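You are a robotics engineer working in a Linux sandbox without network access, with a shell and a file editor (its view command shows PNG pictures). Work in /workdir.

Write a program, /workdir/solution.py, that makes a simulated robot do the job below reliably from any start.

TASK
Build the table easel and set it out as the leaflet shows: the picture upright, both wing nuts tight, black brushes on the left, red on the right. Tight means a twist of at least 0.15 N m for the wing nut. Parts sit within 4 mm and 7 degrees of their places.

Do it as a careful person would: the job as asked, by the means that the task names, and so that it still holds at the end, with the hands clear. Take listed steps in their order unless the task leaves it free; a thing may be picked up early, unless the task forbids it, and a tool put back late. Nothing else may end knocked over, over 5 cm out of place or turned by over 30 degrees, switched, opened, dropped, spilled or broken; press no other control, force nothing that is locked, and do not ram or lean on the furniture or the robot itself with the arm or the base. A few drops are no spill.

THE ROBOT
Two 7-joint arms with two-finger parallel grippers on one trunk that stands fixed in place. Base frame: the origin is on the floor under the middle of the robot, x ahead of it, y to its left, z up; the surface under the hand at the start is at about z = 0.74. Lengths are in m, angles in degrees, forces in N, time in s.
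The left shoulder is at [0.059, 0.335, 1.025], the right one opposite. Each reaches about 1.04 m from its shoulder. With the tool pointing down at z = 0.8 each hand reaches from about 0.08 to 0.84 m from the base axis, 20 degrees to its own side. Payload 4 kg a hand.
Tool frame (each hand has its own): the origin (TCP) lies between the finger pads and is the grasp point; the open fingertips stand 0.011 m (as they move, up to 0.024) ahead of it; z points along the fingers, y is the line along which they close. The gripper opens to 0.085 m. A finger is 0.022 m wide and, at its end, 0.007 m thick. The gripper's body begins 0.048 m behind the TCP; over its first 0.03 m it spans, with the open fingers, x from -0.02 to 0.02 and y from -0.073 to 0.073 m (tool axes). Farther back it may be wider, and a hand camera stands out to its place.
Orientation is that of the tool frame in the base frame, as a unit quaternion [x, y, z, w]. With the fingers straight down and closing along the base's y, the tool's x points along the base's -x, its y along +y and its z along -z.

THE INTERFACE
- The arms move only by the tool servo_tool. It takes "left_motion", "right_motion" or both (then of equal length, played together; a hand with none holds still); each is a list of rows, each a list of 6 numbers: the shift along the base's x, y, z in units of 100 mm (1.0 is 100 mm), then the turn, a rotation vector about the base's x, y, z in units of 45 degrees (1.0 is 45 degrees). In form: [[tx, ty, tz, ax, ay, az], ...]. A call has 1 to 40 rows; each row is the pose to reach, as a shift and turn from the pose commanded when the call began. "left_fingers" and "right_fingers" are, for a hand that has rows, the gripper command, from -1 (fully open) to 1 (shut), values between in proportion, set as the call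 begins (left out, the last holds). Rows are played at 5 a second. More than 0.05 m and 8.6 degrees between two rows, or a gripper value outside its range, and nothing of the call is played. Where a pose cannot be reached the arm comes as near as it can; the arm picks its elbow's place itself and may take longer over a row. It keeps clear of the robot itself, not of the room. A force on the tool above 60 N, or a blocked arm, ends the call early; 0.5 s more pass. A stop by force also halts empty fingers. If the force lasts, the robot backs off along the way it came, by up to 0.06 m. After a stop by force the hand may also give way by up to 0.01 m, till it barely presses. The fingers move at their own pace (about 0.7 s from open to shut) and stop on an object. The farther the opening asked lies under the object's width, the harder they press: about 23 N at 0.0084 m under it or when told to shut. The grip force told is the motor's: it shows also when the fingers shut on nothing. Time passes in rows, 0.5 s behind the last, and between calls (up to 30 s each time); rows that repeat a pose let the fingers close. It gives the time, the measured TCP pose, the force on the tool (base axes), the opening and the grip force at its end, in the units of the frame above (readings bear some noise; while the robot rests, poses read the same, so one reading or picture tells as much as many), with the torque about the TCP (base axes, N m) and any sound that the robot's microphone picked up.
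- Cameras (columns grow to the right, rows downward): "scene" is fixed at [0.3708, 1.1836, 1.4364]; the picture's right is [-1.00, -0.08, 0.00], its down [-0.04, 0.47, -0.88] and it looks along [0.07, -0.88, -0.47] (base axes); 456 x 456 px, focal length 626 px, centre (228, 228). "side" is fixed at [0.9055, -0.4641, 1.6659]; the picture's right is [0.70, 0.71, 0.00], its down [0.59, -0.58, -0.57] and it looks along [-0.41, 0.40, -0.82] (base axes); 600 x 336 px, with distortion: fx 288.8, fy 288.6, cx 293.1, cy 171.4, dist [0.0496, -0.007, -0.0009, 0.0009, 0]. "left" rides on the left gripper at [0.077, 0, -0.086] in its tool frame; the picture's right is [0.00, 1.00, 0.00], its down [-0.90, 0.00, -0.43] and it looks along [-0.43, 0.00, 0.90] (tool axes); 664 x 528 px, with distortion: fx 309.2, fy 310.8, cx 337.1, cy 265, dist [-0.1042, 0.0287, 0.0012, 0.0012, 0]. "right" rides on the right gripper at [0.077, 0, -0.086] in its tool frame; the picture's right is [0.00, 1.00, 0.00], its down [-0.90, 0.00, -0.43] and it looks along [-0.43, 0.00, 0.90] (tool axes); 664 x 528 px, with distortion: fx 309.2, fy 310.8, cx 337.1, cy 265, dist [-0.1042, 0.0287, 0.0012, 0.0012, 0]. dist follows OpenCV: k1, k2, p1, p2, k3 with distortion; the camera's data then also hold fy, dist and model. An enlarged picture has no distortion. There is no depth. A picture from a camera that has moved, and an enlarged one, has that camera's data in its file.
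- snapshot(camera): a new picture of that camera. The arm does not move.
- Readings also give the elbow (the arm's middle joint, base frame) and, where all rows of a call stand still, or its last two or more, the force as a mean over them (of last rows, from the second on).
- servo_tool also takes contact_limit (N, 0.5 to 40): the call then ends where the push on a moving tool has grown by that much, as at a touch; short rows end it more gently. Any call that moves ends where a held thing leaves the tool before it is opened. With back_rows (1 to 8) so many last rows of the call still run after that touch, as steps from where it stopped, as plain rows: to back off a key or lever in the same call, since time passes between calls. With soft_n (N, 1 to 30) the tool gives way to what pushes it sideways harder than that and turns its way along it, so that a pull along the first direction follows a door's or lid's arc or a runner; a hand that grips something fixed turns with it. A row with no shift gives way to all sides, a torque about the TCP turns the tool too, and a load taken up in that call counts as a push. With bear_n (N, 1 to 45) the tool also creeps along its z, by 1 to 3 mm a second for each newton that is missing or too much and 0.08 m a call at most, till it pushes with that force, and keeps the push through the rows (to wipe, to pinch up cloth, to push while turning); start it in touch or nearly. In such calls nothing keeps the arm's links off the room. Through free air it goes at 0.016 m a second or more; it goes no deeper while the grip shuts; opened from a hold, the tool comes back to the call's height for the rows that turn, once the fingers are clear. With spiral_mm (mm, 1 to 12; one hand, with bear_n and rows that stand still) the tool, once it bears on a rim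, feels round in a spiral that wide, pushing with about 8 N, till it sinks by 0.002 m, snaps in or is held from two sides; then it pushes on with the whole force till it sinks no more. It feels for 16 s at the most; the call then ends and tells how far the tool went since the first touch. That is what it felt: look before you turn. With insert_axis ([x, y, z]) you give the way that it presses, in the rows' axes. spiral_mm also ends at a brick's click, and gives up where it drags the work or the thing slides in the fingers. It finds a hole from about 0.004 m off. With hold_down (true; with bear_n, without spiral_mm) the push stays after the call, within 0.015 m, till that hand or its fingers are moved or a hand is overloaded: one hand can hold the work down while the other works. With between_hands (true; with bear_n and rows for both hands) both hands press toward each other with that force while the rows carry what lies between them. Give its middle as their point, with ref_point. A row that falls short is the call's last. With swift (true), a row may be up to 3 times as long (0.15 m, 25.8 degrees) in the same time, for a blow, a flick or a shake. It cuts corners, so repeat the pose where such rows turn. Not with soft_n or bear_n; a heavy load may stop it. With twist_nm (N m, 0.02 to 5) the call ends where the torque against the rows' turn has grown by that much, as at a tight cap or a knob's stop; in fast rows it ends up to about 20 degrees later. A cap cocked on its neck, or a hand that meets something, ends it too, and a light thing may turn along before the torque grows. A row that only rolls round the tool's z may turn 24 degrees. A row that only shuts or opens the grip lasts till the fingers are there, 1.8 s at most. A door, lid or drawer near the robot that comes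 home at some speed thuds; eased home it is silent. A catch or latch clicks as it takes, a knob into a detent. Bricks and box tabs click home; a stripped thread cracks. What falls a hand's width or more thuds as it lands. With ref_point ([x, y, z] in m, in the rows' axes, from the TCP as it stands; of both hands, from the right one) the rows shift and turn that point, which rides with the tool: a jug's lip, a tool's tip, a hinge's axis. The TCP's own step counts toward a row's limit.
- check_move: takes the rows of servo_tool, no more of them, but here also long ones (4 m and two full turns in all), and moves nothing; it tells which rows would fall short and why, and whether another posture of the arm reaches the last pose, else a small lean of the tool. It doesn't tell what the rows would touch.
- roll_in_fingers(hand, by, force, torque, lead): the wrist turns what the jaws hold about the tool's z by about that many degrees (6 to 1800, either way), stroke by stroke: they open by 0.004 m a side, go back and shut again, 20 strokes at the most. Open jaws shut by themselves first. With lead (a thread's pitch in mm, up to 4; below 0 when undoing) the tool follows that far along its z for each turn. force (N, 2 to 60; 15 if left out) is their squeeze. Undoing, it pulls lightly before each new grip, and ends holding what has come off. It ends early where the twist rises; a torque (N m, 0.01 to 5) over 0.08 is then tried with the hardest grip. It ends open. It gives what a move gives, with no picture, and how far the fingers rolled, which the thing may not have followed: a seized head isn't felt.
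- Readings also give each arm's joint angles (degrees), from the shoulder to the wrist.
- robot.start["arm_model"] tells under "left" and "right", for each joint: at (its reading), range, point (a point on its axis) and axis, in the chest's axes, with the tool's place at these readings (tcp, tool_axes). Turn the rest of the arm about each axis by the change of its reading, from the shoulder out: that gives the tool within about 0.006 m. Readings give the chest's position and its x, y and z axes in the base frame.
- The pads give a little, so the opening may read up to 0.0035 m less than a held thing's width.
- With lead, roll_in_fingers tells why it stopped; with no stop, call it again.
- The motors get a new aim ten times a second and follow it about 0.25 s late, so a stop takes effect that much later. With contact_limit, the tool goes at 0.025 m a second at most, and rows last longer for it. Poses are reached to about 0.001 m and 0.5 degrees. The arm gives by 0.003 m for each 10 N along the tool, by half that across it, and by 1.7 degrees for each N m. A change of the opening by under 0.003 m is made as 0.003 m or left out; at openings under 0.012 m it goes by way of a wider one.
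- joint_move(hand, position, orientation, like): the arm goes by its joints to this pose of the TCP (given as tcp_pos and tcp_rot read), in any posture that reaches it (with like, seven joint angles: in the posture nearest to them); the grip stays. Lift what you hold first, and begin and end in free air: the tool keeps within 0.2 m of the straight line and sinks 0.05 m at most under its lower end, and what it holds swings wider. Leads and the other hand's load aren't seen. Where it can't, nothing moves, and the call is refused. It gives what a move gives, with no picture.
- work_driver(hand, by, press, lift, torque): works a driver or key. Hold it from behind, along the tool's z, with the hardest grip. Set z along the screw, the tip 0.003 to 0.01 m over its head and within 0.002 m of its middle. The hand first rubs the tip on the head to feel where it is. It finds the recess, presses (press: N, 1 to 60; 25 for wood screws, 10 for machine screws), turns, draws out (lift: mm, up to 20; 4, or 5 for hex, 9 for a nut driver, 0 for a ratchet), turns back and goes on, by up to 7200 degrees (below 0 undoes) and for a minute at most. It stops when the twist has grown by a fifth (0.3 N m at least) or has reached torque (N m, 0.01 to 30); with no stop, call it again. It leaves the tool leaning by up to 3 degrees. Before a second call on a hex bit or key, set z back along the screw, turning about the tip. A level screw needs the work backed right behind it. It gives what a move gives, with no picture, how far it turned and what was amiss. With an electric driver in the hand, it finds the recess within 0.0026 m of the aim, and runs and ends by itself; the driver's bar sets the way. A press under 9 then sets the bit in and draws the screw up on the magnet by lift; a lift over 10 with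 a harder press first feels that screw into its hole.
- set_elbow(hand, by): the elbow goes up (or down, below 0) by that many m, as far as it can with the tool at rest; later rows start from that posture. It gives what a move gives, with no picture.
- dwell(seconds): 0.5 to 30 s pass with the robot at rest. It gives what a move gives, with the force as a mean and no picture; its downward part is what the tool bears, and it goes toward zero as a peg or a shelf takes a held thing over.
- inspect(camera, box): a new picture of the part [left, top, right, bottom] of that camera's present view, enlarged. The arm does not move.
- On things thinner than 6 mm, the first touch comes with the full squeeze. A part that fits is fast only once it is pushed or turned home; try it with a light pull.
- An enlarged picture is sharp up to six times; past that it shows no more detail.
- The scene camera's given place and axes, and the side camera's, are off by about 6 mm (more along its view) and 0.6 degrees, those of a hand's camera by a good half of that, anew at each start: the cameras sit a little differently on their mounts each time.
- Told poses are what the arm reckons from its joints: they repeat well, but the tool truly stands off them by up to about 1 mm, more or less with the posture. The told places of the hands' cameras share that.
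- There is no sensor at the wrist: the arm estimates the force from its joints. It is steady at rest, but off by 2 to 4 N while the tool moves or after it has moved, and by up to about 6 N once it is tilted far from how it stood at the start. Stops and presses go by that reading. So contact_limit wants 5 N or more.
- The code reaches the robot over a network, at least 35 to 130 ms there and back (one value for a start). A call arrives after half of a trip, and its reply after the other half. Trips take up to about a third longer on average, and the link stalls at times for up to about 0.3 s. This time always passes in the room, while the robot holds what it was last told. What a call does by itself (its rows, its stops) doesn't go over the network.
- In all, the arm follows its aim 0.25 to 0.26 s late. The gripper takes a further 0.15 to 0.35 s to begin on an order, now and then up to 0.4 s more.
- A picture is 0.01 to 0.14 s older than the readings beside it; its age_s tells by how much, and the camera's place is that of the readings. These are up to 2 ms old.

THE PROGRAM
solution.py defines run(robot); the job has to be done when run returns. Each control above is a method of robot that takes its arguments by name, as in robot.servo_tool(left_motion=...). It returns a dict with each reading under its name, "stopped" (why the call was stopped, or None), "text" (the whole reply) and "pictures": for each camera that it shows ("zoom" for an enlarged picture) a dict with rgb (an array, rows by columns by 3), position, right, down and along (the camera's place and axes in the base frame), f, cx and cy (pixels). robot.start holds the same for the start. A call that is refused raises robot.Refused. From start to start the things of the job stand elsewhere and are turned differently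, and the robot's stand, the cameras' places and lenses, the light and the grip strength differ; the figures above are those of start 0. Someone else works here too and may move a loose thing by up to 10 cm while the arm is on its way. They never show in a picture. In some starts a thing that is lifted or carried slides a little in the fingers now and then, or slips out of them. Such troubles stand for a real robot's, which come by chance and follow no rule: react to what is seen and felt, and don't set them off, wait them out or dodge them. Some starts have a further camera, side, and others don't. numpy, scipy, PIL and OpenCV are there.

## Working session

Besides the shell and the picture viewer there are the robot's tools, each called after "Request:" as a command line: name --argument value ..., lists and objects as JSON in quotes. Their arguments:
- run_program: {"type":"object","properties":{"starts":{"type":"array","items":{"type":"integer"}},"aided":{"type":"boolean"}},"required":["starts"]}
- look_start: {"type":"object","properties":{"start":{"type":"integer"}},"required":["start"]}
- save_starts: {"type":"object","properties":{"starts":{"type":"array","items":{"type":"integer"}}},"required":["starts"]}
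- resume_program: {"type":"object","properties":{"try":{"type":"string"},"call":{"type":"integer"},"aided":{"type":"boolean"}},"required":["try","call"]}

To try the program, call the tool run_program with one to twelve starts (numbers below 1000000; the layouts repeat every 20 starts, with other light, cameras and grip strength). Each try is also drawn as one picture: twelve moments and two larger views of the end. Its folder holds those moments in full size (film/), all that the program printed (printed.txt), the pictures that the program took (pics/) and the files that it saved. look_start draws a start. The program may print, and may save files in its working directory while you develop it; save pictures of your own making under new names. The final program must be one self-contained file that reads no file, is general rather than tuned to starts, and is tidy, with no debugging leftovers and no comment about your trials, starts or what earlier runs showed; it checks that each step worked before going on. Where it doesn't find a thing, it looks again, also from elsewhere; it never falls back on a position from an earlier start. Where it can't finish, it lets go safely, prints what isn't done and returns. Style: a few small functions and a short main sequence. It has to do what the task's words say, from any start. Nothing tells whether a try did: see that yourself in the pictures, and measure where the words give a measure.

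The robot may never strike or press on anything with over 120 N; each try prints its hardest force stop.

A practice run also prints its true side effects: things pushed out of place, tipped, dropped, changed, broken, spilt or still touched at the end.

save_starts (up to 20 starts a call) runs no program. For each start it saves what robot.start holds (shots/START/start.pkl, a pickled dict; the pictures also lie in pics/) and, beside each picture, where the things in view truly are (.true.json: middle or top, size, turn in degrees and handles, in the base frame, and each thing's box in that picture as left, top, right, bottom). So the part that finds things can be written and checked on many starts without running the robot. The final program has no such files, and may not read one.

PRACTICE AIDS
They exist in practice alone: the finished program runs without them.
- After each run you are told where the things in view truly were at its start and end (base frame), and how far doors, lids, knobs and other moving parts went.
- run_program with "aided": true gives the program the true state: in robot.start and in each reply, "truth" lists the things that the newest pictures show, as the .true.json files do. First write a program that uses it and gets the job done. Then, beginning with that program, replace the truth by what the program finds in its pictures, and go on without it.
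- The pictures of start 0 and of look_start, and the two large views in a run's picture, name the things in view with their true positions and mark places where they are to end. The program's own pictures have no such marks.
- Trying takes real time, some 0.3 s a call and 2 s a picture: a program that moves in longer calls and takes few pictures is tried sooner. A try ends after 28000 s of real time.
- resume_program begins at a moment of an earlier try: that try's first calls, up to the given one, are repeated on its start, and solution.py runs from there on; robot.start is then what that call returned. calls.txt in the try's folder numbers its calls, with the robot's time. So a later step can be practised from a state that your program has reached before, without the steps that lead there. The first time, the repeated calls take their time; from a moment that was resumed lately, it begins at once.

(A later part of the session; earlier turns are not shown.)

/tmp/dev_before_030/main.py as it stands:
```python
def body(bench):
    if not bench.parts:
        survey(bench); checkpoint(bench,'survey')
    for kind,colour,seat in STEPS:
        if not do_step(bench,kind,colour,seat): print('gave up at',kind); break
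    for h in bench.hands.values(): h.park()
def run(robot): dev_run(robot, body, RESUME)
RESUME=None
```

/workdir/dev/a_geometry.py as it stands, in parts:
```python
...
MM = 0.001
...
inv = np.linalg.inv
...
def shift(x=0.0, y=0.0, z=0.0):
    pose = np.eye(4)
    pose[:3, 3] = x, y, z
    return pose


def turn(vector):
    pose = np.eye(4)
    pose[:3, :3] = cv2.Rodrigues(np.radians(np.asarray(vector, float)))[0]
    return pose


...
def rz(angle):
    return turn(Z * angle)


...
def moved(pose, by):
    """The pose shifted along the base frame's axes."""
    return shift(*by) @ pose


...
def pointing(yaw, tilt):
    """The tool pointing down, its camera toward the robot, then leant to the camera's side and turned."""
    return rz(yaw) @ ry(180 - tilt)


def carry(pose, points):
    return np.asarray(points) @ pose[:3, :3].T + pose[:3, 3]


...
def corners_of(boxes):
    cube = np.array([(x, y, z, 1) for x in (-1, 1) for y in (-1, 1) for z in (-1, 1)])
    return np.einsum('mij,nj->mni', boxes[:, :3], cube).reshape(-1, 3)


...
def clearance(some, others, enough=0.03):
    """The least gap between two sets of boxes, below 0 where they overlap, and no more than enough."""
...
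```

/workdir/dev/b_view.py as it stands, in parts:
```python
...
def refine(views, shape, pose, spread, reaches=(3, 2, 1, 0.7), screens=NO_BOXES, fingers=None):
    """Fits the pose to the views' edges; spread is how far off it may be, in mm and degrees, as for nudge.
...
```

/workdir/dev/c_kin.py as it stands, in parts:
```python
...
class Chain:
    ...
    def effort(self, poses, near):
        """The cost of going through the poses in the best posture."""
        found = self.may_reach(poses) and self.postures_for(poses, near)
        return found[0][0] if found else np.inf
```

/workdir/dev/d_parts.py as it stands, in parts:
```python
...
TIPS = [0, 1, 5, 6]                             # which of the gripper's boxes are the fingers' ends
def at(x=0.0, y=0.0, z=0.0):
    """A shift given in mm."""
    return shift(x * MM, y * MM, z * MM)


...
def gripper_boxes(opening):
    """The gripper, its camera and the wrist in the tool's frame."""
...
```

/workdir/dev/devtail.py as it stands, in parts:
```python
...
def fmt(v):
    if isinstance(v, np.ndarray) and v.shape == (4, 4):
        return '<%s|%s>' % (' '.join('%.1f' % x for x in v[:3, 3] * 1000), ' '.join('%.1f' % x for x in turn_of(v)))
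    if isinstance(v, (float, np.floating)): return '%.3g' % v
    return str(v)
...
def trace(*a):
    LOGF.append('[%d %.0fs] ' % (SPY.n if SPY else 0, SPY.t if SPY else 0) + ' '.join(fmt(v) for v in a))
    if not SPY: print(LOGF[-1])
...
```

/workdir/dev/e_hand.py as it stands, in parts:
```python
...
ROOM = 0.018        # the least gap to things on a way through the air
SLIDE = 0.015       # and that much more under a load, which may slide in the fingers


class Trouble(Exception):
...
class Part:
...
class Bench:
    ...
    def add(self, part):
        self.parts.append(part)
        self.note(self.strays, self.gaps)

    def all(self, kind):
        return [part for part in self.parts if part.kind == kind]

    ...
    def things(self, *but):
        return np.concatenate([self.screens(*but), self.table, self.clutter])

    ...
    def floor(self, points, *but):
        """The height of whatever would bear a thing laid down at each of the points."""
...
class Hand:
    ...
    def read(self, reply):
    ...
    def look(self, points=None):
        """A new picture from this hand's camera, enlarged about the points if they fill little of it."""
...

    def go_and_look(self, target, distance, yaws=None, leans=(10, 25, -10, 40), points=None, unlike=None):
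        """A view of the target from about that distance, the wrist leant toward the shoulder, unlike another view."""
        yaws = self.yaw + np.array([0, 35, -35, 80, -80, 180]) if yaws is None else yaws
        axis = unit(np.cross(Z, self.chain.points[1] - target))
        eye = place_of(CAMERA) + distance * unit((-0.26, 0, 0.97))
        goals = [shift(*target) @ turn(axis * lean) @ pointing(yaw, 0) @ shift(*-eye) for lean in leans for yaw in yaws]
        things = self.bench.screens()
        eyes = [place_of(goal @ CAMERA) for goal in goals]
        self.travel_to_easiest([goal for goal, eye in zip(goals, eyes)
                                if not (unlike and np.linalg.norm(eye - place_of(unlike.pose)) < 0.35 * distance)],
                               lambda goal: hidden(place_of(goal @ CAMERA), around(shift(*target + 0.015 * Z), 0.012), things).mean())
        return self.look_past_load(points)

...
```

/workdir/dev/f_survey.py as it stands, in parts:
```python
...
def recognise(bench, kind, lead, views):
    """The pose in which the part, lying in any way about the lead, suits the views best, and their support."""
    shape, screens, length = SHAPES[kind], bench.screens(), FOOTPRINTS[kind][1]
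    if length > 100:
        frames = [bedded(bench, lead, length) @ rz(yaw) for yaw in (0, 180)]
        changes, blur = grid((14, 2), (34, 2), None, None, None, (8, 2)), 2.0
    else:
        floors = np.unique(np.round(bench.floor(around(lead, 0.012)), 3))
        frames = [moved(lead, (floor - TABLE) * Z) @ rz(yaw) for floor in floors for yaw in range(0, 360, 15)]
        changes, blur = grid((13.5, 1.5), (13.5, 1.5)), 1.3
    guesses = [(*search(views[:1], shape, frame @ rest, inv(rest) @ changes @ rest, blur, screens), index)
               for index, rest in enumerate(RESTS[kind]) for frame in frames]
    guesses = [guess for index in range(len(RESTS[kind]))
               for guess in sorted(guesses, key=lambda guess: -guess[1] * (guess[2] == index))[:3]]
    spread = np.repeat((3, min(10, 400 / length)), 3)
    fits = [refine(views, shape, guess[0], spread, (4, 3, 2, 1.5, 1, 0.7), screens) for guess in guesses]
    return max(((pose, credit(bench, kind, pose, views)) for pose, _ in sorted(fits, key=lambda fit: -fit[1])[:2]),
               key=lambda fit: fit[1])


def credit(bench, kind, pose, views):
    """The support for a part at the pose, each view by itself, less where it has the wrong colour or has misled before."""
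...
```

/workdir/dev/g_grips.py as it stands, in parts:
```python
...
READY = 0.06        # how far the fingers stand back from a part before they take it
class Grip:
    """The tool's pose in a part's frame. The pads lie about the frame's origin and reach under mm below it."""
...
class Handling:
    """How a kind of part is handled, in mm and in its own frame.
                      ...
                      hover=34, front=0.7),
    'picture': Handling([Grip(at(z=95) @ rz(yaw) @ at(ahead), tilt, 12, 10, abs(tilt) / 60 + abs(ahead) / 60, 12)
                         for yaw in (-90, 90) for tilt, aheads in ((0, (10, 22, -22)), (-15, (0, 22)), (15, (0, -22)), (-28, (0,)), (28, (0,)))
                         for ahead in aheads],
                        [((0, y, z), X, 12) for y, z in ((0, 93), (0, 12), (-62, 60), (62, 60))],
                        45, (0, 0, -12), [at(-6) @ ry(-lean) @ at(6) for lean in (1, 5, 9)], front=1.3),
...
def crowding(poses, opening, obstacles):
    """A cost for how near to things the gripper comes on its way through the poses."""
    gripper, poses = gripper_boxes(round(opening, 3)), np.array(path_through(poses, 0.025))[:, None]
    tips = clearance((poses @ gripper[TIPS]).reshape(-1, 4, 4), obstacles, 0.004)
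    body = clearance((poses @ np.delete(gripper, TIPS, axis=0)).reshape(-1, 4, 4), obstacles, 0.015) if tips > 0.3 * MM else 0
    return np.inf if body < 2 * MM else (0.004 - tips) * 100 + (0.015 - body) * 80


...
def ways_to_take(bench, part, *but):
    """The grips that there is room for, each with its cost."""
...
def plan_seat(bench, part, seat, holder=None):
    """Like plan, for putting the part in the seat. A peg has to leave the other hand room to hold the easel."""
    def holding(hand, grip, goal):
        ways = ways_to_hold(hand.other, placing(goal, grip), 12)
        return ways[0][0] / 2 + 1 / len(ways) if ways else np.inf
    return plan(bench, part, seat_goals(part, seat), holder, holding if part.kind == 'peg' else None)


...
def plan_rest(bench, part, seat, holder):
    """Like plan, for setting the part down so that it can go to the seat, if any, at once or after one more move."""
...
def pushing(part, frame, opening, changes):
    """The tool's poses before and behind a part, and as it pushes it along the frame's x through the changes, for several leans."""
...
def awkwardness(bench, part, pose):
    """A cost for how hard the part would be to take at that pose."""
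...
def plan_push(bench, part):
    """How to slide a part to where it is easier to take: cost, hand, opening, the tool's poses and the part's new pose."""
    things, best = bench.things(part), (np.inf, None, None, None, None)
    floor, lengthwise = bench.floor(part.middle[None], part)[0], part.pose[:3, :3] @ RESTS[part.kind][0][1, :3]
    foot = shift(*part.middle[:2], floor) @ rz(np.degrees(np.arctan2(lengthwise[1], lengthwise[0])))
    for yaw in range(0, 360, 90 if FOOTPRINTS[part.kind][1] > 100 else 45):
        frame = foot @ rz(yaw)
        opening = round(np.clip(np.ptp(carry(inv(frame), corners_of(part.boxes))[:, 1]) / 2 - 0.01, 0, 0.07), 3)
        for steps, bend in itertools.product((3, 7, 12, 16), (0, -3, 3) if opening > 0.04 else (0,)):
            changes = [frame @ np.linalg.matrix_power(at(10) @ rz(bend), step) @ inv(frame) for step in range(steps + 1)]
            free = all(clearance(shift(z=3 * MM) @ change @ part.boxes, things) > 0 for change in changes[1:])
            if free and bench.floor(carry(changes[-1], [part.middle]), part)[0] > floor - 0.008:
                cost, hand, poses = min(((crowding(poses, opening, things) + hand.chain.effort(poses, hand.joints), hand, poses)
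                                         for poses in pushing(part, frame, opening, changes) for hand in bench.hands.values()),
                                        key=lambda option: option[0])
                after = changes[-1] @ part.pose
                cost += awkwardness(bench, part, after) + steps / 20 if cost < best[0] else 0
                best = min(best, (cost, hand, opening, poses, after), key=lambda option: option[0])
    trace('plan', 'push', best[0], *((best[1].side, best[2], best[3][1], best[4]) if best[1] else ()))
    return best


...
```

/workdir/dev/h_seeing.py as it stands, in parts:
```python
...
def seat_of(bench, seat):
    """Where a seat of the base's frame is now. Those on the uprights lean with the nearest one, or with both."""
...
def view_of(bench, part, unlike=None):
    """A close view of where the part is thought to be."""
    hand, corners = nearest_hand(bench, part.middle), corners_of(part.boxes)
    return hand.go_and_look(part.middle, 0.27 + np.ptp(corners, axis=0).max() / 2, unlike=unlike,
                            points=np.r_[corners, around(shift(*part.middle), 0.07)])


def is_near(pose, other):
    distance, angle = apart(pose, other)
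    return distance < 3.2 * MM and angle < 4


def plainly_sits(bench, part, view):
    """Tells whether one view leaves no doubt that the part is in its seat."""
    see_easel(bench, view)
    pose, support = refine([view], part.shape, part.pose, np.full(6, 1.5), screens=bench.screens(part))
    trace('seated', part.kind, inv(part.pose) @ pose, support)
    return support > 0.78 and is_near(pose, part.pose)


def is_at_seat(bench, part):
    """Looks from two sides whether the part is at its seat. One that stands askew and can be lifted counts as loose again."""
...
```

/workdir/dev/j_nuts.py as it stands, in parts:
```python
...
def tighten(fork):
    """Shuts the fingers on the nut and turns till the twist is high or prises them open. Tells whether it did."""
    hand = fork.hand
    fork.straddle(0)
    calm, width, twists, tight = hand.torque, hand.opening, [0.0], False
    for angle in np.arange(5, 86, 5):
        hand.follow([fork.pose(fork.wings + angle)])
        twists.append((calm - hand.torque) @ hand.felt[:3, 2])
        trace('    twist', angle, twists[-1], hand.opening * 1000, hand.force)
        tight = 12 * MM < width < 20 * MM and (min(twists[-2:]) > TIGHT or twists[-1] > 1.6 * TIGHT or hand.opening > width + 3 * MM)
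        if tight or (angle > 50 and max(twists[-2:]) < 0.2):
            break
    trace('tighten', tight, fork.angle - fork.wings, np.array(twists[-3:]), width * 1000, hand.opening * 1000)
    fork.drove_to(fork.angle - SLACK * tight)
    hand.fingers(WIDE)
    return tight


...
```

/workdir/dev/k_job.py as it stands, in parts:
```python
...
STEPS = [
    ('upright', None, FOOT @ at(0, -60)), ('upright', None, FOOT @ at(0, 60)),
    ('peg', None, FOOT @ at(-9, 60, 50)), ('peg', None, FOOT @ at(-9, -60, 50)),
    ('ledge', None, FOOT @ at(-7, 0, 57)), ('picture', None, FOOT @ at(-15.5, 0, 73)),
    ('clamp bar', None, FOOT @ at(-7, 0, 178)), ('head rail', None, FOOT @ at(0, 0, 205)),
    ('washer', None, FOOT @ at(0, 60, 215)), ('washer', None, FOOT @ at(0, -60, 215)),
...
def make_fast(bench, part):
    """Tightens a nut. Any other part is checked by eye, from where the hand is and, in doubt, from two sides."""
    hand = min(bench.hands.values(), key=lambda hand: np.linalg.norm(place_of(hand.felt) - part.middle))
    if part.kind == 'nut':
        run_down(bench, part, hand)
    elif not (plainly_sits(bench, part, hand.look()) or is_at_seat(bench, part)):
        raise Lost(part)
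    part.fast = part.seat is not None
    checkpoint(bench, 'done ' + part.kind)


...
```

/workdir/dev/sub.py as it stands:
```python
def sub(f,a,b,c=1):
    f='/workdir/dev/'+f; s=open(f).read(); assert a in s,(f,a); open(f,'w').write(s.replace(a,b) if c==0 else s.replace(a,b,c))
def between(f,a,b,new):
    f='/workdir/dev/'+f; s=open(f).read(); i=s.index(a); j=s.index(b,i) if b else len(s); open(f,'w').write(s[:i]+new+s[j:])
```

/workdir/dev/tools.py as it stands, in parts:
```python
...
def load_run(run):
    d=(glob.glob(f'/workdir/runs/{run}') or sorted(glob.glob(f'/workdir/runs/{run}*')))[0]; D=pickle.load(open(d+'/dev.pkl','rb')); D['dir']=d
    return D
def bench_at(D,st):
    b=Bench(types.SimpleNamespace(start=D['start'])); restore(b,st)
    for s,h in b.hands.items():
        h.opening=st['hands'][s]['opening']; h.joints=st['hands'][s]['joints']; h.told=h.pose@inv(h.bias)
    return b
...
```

```bash
cd /workdir && cat > /tmp/e2.py <<'E'
exec(open('/workdir/dev/sub.py').read())
between('g_grips.py',"    'picture': Handling(","                        [((0, y, z), X, 12)","""    'picture': Handling([Grip(at(z=95) @ rz(yaw) @ at(ahead), tilt, 12, 10, abs(tilt) / 60 + abs(ahead) / 60, 12) for yaw in (-90, 90)
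                         for tilt, ahead in ((0, 10), (0, 22), (0, -22), (-15, 0), (-15, 22), (15, 0), (15, -22), (-28, 0), (28, 0))],
""")
sub('j_nuts.py',"tight = 12 * MM < width < 20 * MM and","tight = 2 * MM < width < 20 * MM and")
sub('h_seeing.py',"""    return hand.go_and_look(part.middle, 0.27 + np.ptp(corners, axis=0).max() / 2, unlike=unlike,
""","""    leans = (45, 30, 55, 10) if part.kind == 'picture' and part.seat is not None else LOOK_LEANS
    return hand.go_and_look(part.middle, 0.27 + np.ptp(corners, axis=0).max() / 2, leans=leans, unlike=unlike,
""")
sub('e_hand.py',"leans=(10, 25, -10, 40), points","leans=LOOK_LEANS, points")
sub('e_hand.py',"""SLIDE = 0.015 ""","""LOOK_LEANS = (10, 25, -10, 40)      # how the wrist may lean toward the shoulder for a look, the best first
SLIDE = 0.015 """)
sub('e_hand.py',"""LOOK_LEANS = (10, 25, -10, 40)      # how the wrist may lean toward the shoulder for a look, the best first
SLIDE = 0.015       # and that much more under a load, which may slide in the fingers
""","""SLIDE = 0.015       # and that much more under a load, which may slide in the fingers
LOOK_LEANS = (10, 25, -10, 40)      # how the wrist may lean toward the shoulder for a look, the best first
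""")
sub('h_seeing.py',"return distance < 3.2 * MM and angle < 4","return distance < 2.6 * MM and angle < 4")
sub('k_job.py',"""    elif not (plainly_sits(bench, part, hand.look()) or is_at_seat(bench, part)):""","""    elif not (part.kind != 'picture' and plainly_sits(bench, part, hand.look()) or is_at_seat(bench, part)):""")
sub('k_job.py',"""Any other part is checked by eye, from where the hand is and, in doubt, from two sides.""","""Any other part is checked by eye: from where the hand is or, in doubt, from two sides.""")
sub('g_grips.py',"""    things, best = bench.things(part), (np.inf, None, None, None, None)
""","""    things, now, best = bench.things(part), awkwardness(bench, part, part.pose), (np.inf, None, None, None, None)
""")
sub('g_grips.py',"""                cost += awkwardness(bench, part, after) + steps / 20 if cost < best[0] else 0
                best = min(best, (cost, hand, opening, poses, after), key=lambda option: option[0])
""","""                then = awkwardness(bench, part, after) if cost < best[0] else np.inf
                if then < now:
                    best = min(best, (cost + then + steps / 20, hand, opening, poses, after), key=lambda option: option[0])
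""")
sub('f_survey.py',"""    fits = [refine(views, shape, guess[0], spread, (4, 3, 2, 1.5, 1, 0.7), screens) for guess in guesses]
    return max(((pose, credit(bench, kind, pose, views)) for pose, _ in sorted(fits, key=lambda fit: -fit[1])[:2]),
               key=lambda fit: fit[1])
""","""    fits = [(*refine(views, shape, pose, spread, (4, 3, 2, 1.5, 1, 0.7), screens), index) for pose, _, index in guesses]
    fits = sorted(fits, key=lambda fit: 0.01 * fit[2] - fit[1])[:3]
    return max(((pose, credit(bench, kind, pose, views) - 0.02 * bool(index)) for pose, _, index in fits), key=lambda fit: fit[1])
""")
E
python3 /tmp/e2.py; cat > /tmp/d7.py <<'E'
exec(open('/workdir/dev/tools.py').read())
def fixed(D,n):
    b=bench_at(D,D['states'][n]); s=bench_at(D,D['states'][min(D['states'])]); b.strays=s.strays; b.gaps=s.gaps; b.clutter=s.clutter; return b
D=load_run('035_start77'); b=fixed(D,392)
p=Part('clamp bar',shift(.925,.2936,.7441)@turn((-1,8.9,16.3))); b.add(p); seat=STEPS[6][2]
t=time.time(); plan_seat(b,p,seat_of(b,seat)); plan_rest(b,p,seat_of(b,seat),None); r=plan_push(b,p); p.pose=r[4]; plan_seat(b,p,seat_of(b,seat)); print(time.time()-t)
D=load_run('035_start66')
for P in (shift(.6447,.2899,.7489)@turn((.9,21.5,-4.8)),shift(.6392,.2885,.7489)@turn((-.2,21.6,1.2))):
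    b=fixed(D,382); p=Part('clamp bar',P); b.add(p)
    print(fmt(inv(b.all('wood tray')[0].pose)@P),len(ways_to_take(b,p)))
    plan_seat(b,p,seat_of(b,seat)); plan_rest(b,p,seat_of(b,seat),None); r=plan_push(b,p)
E
python3 /tmp/d7.py | grep -v later
```

```text
[0 0s] plan clamp bar inf 0
[0 0s] plan clamp bar inf 0
[0 0s] plan push 12.1 left 0.07 <966.8 305.8 760.9|-159.2 -22.8 -65.9> <771.4 248.7 744.1|-1.0 8.9 16.3>
[0 0s] plan clamp bar 4.34 2 left <0.0 5.1 25.0|107.3 -107.3 33.8> <0.0 0.0 0.0|0.0 0.0 0.0>
12.7723867893219
<157.4 6.2 8.9|0.9 21.5 -4.8> 28
[0 0s] plan clamp bar inf 0
[0 0s] plan clamp bar 13.3 7 left <-0.0 33.1 29.2|-110.4 -110.4 -29.6> <677.3 213.9 743.7|0.0 9.0 0.0>
[0 0s] plan push 11 left 0.016 <654.9 394.4 766.2|132.6 121.8 -0.0> <638.8 220.2 748.9|0.9 21.5 -4.8>
<151.9 4.8 8.9|-0.2 21.6 1.2> 0
[0 0s] plan clamp bar inf 0
[0 0s] plan clamp bar inf 0
[0 0s] plan push inf
```

```bash
cd /workdir && cat > /tmp/d8.py <<'E'
exec(open('/workdir/dev/tools.py').read())
def fixed(D,n):
    b=bench_at(D,D['states'][n]); s=bench_at(D,D['states'][min(D['states'])]); b.strays=s.strays; b.gaps=s.gaps; b.clutter=s.clutter; return b
D=load_run('035_start66'); seat=STEPS[6][2]
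P=shift(.6392,.2885,.7489)@turn((-.2,21.6,1.2))
b=fixed(D,382); p=Part('clamp bar',P); b.add(p); things=b.things(p)
print(clearance(p.boxes,things),awkwardness(b,p,P))
for d in (-120,-70,-30,30,70,120):
    Q=P@at(y=d); print(d,clearance(shift(z=.003)@Q@p.shape.boxes,things).round(4),awkwardness(b,p,Q),len(ways_to_take(b,Part(p.kind,Q),p)))
E
python3 /tmp/d8.py; python3 dev/show.py 035_start66 2 700 all 439 469p
```

```text
-0.00028859470567943815 13.436240393762514
-120 0.0027 7.295891012731027 49
-70 0.0023 8.195619743081009 51
-30 0.0014 11.038576387368614 49
30 0.0009 13.74699076385041 44
70 0.0009 10.787978816280217 38
120 -0.0027 10.124100582536908 31
```

View /tmp/a.png

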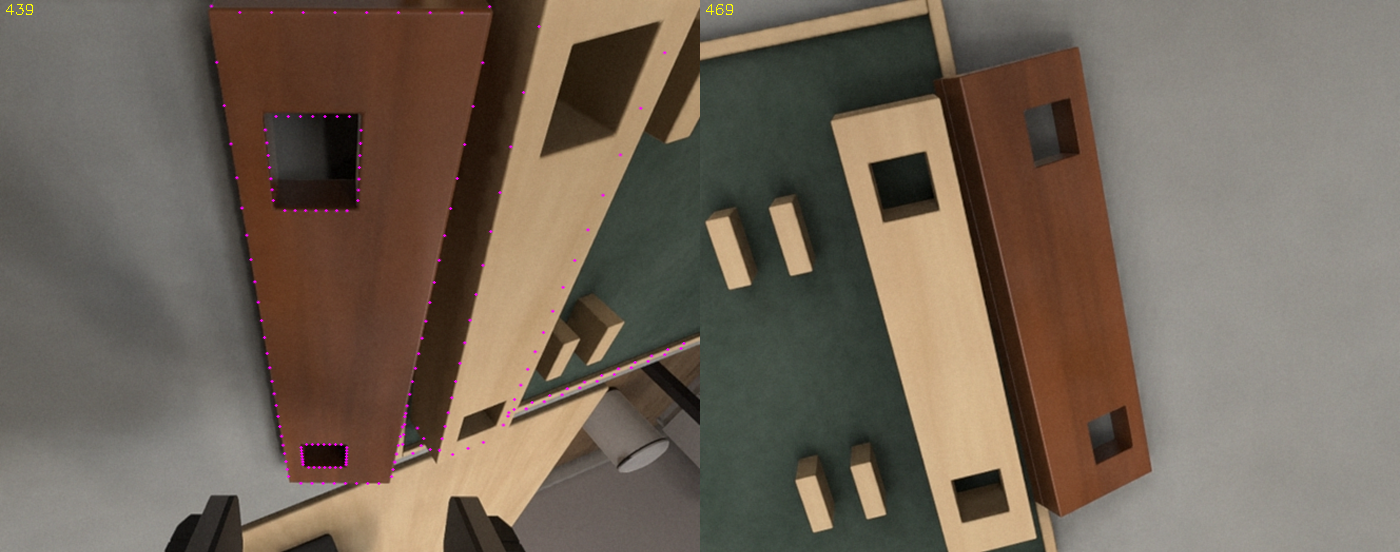

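```bash
cd /workdir && cat dev/plantest.py dev/fake.py | cut -c1-220; cat > /tmp/e3.py <<'E'
exec(open('/workdir/dev/sub.py').read())
between('g_grips.py',"def pushing(","def awkwardness",'''def pushing(part, frame, spread, changes):
    """Openings, each with the tool's poses before and behind a part and as it pushes it along the frame's x through the changes."""
    for opening, yaw, tilt in itertools.product({spread, 0}, (0, 180), (0, 25, -25, 45, -45)):
        gripper, touch = gripper_boxes(opening), frame @ pointing(yaw, tilt)
        touch = moved(touch, (frame[2, 3] + 2 * MM - corners_of(touch @ gripper[TIPS])[:, 2].min()) * Z)
        while clearance(touch @ gripper, part.boxes) <= 0:
            touch = moved(touch, -2 * MM * frame[:3, 0])
        start = moved(touch, -7 * MM * frame[:3, 0])
        yield opening, [start @ shift(z=-READY), start, *(change @ touch for change in changes)]


''')
between('g_grips.py',"        opening = round(np.clip(np.ptp(carry(inv(frame)","    trace('plan', 'push'",'''        spread = round(np.clip(np.ptp(carry(inv(frame), corners_of(part.boxes))[:, 1]) / 2 - 0.01, 0, 0.07), 3)
        for steps, bend in itertools.product((3, 7, 12, 16), (0, -3, 3) if spread > 0.04 else (0,)):
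            changes = [frame @ np.linalg.matrix_power(at(10) @ rz(bend), step) @ inv(frame) for step in range(steps + 1)]
            after = changes[-1] @ part.pose
            free = all(clearance(shift(z=3 * MM) @ change @ part.boxes, things) > 0 for change in changes[1:])
            free = free and bench.floor(carry(changes[-1], [part.middle]), part)[0] > floor - 0.008
            then = awkwardness(bench, part, after) if free else np.inf
            for opening, poses in pushing(part, frame, spread, changes) if then < min(now, best[0]) else ():
                cost = then + steps / 20 + (spread - opening) * 40 + crowding(poses, opening, things)
                for hand in bench.hands.values() if cost < best[0] else ():
                    way = cost + hand.chain.effort(poses, hand.joints), hand, opening, poses, after
                    best = min(best, way, key=lambda option: option[0])
''')
E
python3 /tmp/e3.py; python3 /tmp/d7.py | grep -v later
```

```text
exec(open('dev/tools.py').read())
def truth(n):
    T={}
    for f in glob.glob(f'shots/{n}/pics/*.true.json'):
        for t in json.load(open(f))['things']: T.setdefault(t['name'],set()).add((*t['centre'],t['yaw']+90))
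    return {k:sorted(v) for k,v in T.items()}
def make(n):
    S=pickle.load(open(f'shots/{n}/start.pkl','rb')); b=Bench(types.SimpleNamespace(start=S)); T=truth(n)
    P=lambda k,i=0: shift(*T[k][i][:2],.74)@rz(T[k][i][3])
    b.parts.append(Part('base',P('easel base')))
    for kind,k in (('wood tray','easel ledge'),('small tray','four well china palette')):
        b.parts+=[Part(kind,P(k))]+[Part(nm,P(k)@pl) for nm,pl in PACKED[kind]]
    for i in (0,1): b.parts.append(Part('pot',shift(*T['blue water pot'][i][:2],T['blue water pot'][i][2]-.021)))
    return b
SEATS=[('upright',0,FOOT@at(0,-60)),('upright',1,FOOT@at(0,60)),('peg',0,FOOT@at(-9,60,50)),('peg',1,FOOT@at(-9,-60,50)),('ledge',0,FOOT@at(-7,0,57)),('picture',0,FOOT@at(-15.5,0,73)),('clamp bar',0,FOOT@at(-7,0,178)),('
def desc(T):
    z=T[:3,2]; return 't%.0f>%.0f c%.0f'%(np.degrees(np.arccos(-z[2])),np.degrees(np.arctan2(-z[1],-z[0])),yaw_of(T@ry(180)))
if __name__=='__main__':
  for n in map(int,sys.argv[1:]):
    b=make(n); out=[]; log=[]; trace=lambda *a: log.append(a); t=time.time()
    for kind,i,seat in SEATS:
        p=b.all(kind)[i]; S=b.base.pose@seat
        try:
            h,g,tn=plan(b,p,S); goal=S@tn; poses=stations(p,g,goal); q,c=h.chain.best_posture(poses,h.joints); h.joints=h.chain.track(q,path_through(poses,.1,20))[0][0]
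            out.append('%s %s %.1f %s/%s'%(kind[:4],h.side[0],log[-1][2],desc(p.pose@g.pose),desc(goal@g.pose)))
        except Trouble: out.append(kind[:4]+' FAIL'); goal=S
        p.pose=S
    print(n,'%.0fs'%(time.time()-t),' | '.join(out))
# offline stand-in for the robot: kinematics only
class Fake:
    class Refused(Exception): pass
    def __init__(self, n):
        self.start = pickle.load(open(f'/workdir/shots/{n}/start.pkl', 'rb')); self.now = {k: v for k, v in self.start.items() if k != 'pictures'}
        self.ch = {s: Chain(self.start, s) for s in SIDES}; self.q = {s: np.array(self.start[s + '_joint angles'], float) for s in SIDES}
        self.cmd = {s: self.ch[s].forward(self.q[s])[0][0] for s in SIDES}; self.t = 0; self.n = 0; self.bench = None; self.swing = 0; self.watch = None; self.width = {}
        for s in SIDES: self.put(s); self.start.update(self.now)
    def put(self, s):
        T = self.ch[s].forward(self.q[s])[0][0]
        self.now.update({s + '_tcp_pos': place_of(T), s + '_tcp_rot': Rotation.from_matrix(T[:3, :3]).as_quat(), s + '_joint angles': self.q[s].copy()})
        if self.watch: self.watch(s, T)
    def reply(self, stop=None, **k): self.n += 1; return dict(self.now, stopped=stop, time=self.t, text='', **k)
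    def servo_tool(self, **kw):
        for s in SIDES:
            rows = kw.get(s + '_motion')
            if rows is None: continue
            assert 1 <= len(rows) <= 40
            if s + '_fingers' in kw:
                o = (1 - kw[s + '_fingers']) / 2 * FULL_OPENING; self.now[s + '_opening'] = max(o, self.width.pop(s, 0)); self.t += .8
            c0 = last = self.cmd[s]
            for r in np.array(rows):
                T = shift(*place_of(c0) + r[:3] / 10) @ turn(r[3:] * 45) @ shift(*-place_of(c0)) @ c0
                d, a = apart(last, T); roll = abs(turn_of(inv(last) @ T)[2]) > .999 * a
                assert d < .0501 and a < (24.01 if roll else 8.61), (d, a)
                q, ok = self.ch[s].solve(T, self.q[s][None]); self.q[s] = q[0]; last = T; self.put(s); self.t += .2
                if not ok[0] or (abs(q[0]) > (175, 126, 175, 145, 175, 117, 175)).any(): print('   !! short', s, q[0])
            self.cmd[s] = last
        self.t += .6
        return self.reply()
    def joint_move(self, hand, position, orientation, like):
        q0 = self.q[hand]; d = abs(np.array(like) - q0).max(); self.t += 1 + d / 17; self.swing += 1 + d / 17
        for q in np.linspace(q0, like, int(d / 4) + 2)[1:]: self.q[hand] = q; self.put(hand)
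        self.cmd[hand] = self.ch[hand].forward(self.q[hand])[0][0]
        return self.reply()
    def pic(self, s):
        C = self.ch[s].forward(self.q[s])[0][0] @ CAMERA
        return dict(self.start['pictures'][s], rgb=np.zeros((528, 664, 3), np.uint8), position=place_of(C), right=C[:3, 0], down=C[:3, 1], along=C[:3, 2])
    def snapshot(self, camera): return self.reply(pictures={camera: self.pic(camera)})
    def inspect(self, camera, box): return self.reply(pictures={'zoom': self.pic(camera)})
[0 0s] plan clamp bar inf 0
[0 0s] plan clamp bar inf 0
[0 0s] plan push 12.1 left 0.07 <966.8 305.8 760.9|-159.2 -22.8 -65.9> <771.4 248.7 744.1|-1.0 8.9 16.3>
[0 0s] plan clamp bar 4.34 2 left <0.0 5.1 25.0|107.3 -107.3 33.8> <0.0 0.0 0.0|0.0 0.0 0.0>
13.352048873901367
<157.4 6.2 8.9|0.9 21.5 -4.8> 28
[0 0s] plan clamp bar inf 0
[0 0s] plan clamp bar 13.3 7 left <-0.0 33.1 29.2|-110.4 -110.4 -29.6> <677.3 213.9 743.7|0.0 9.0 0.0>
[0 0s] plan push 11 left 0.016 <654.9 394.4 766.2|132.6 121.8 -0.0> <638.8 220.2 748.9|0.9 21.5 -4.8>
<151.9 4.8 8.9|-0.2 21.6 1.2> 0
[0 0s] plan clamp bar inf 0
[0 0s] plan clamp bar inf 0
[0 0s] plan push 9.68 left 0 <638.3 393.5 766.1|125.9 128.6 -0.0> <642.6 128.5 748.9|-0.2 21.6 1.2>
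```

```bash
cd /workdir; ls; ls dev; wc -l dev/[a-z]_*.py; cat dev/build.sh; cat dev/main.py; cat dev/devtail.py
```

```text
dev
pics
runs
shots
solution.py
start0
a_geometry.py
b_view.py
build.sh
c_kin.py
crop.py
d_parts.py
devtail.py
dim_base.py
dim_left.py
dim_right.py
e_hand.py
f_survey.py
fake.py
g_grips.py
grip.pkl
h_seeing.py
i_handling.py
j_nuts.py
k_job.py
kin.py
lib0.py
log.sh
m1.py
main.py
main_full.py
mont.py
mounts0.pkl
offsim.py
plantest.py
seg.sh
show.py
sub.py
sum.sh
tools.py
x1.py
x2.py
x3.py
   245 dev/a_geometry.py
   212 dev/b_view.py
   112 dev/c_kin.py
   196 dev/d_parts.py
   396 dev/e_hand.py
   269 dev/f_survey.py
   341 dev/g_grips.py
   173 dev/h_seeing.py
   305 dev/i_handling.py
   145 dev/j_nuts.py
   195 dev/k_job.py
  2589 total
#!/bin/bash
# dev build: sources + tracing harness + the given main
cd /workdir; cat dev/[a-z]_*.py dev/devtail.py ${1:-dev/main.py} > solution.py; python3 -c "import ast;ast.parse(open('solution.py').read())"; python3 -m pyflakes solution.py 2>/dev/null | grep -v "imported but\|redefinition" | head
def body(bench):
    try:
        if not bench.parts:
            find_kit(bench); checkpoint(bench,'survey')
        for step in STEPS:
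            do_step(bench, *step)
        look_over(bench); print('all done'); trace('ALL DONE')
    except Trouble as trouble:
        print('Stopped:', trouble, [kind for kind, _, seat in STEPS if not is_done(bench, seat)][:1]); trace('STOPPED', trouble)
    for hand in bench.hands.values():
        stand_clear(hand)
def run(robot): dev_run(robot, body, RESUME)
RESUME=None


import pickle, time, re, sys
np.set_printoptions(precision=2, suppress=True, linewidth=200)
def fmt(v):
    if isinstance(v, np.ndarray) and v.shape == (4, 4):
        return '<%s|%s>' % (' '.join('%.1f' % x for x in v[:3, 3] * 1000), ' '.join('%.1f' % x for x in turn_of(v)))
    if isinstance(v, (float, np.floating)): return '%.3g' % v
    return str(v)
class Spy:
    def __init__(self, robot):
        self.r = robot; self.n = 0; self.t = robot.start.get('time', 0); self.views = []
        self.start = robot.start; self.Refused = robot.Refused; self.last = robot.start
    def odd(self, name, text):
        text = text.replace('the force on the tool changed by as much as was asked', 'TOUCH').replace("; the commanded pose now lies on the row's line, as far along as the tool got", '')
        trace('  *', name, text[:400])
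    def __getattr__(self, name):
        def call(**kw):
            r = getattr(self.r, name)(**kw); self.n += 1; self.t = r.get('time', self.t)
            if 'time' in r: self.last = r
            if self.n > 2700 or time.time() - T0 > 9000: raise RuntimeError('dev guard')
            odd = [l for l in r.get('text', '').split('\n') if l.strip() and not re.match(r'(time|left_|right_|chest|head pan|picture|Picture|\w+ joints allow)', l.strip())]
            if odd and name not in ('snapshot', 'inspect'): self.odd(name, ' / '.join(odd))
            return r
        return call
SPY = None
T0 = time.time()
LOGF = []
STIFF = []
def trace(*a):
    LOGF.append('[%d %.0fs] ' % (SPY.n if SPY else 0, SPY.t if SPY else 0) + ' '.join(fmt(v) for v in a))
    if not SPY: print(LOGF[-1])
def state_of(bench, full=False):
    return dict(lost=[{k: v for k, v in vars(p).items() if k != 'shape'} for p in bench.lost], parts=[{k: v for k, v in vars(p).items() if k != 'shape'} for p in bench.parts], clutter=bench.clutter, strays=np.float32(bench.strays) if full else None, gaps=np.float32(bench.gaps) if full else None,
                hands={s: dict(mount=h.mount.copy(), bias=h.bias, pose=h.pose, hold=h.hold, taken=h.taken, width=h.width, opening=h.opening, joints=h.joints,
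                               load=bench.parts.index(h.load) if h.load else None) for s, h in bench.hands.items()})
def restore(bench, st):
    bench.parts = []
    for d in st['parts']:
        p = Part(d['kind'], d['pose']); vars(p).update(d); bench.parts.append(p); p.pose = p.pose.copy(); p.pose[:3, :3] = Rotation.from_matrix(p.pose[:3, :3]).as_matrix()
    bench.clutter = st['clutter']; bench.lost = []
    for d in st.get('lost', []):
        p = Part(d['kind'], d['pose']); vars(p).update(d); bench.lost.append(p)
    for p, d in zip(bench.parts, st['parts']):
        if 'fast' not in d: p.fast = p.seat is not None
    if st.get('strays') is not None: bench.strays = st['strays'].astype(float); bench.gaps = st['gaps'] if 'gaps' in st else bench.distances(bench.strays)
    for s, d in st['hands'].items():
        h = bench.hands[s]; h.mount[:] = d['mount']; h.bias, h.pose, h.hold = d['bias'], d['pose'], d['hold']
        h.taken = d.get('taken'); h.width = d.get('width', 0)
        h.load = bench.parts[d['load']] if d['load'] is not None else None
STATES = {}
LOOKS = []
_look = Hand.look
def look(self, *a, **k):
    v = _look(self, *a, **k)
    LOOKS.append(dict(n=SPY.n, side=self.side, screens=v.screens, state=state_of(self.bench)))
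    return v
Hand.look = look
def checkpoint(bench, name):
    STATES[SPY.n] = state_of(bench, True); trace('=== checkpoint', name)
def dev_run(robot, body, resume=None):
    global SPY
    SPY = Spy(robot)
    if resume:
        old = pickle.load(open('/workdir/runs/%s/dev.pkl' % resume[0], 'rb'))
        SPY.start = {**old['start'], **{k: v for k, v in robot.start.items() if k != 'pictures'}}
        SPY.start['pictures'] = old['start']['pictures']; SPY.start['arm_model'] = old['start']['arm_model']; SPY.n = resume[1]
        STATES.update({k: v for k, v in old['states'].items() if k <= resume[1]})
    t0 = time.time()
    try:
        bench = Bench(SPY)
        if resume: restore(bench, old['states'][resume[-1]]); STATES[resume[1]] = old['states'][resume[-1]]
        body(bench)
    except Exception:
        import traceback; e = traceback.format_exc(); trace('EXC', ' < '.join(re.findall(r'line (\d+, in \w+)', e)[::-1][:6]), e.strip().split('\n')[-1]); print(LOGF[-1][-300:])
    trace('real', time.time() - t0, 'cpu', time.process_time()); print(LOGF[-1])
    open('log.txt', 'w').write('\n'.join(LOGF) + '\n')
    pickle.dump(dict(start=SPY.start, states=STATES, looks=LOOKS, stiff=STIFF), open('dev.pkl', 'wb'))
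```

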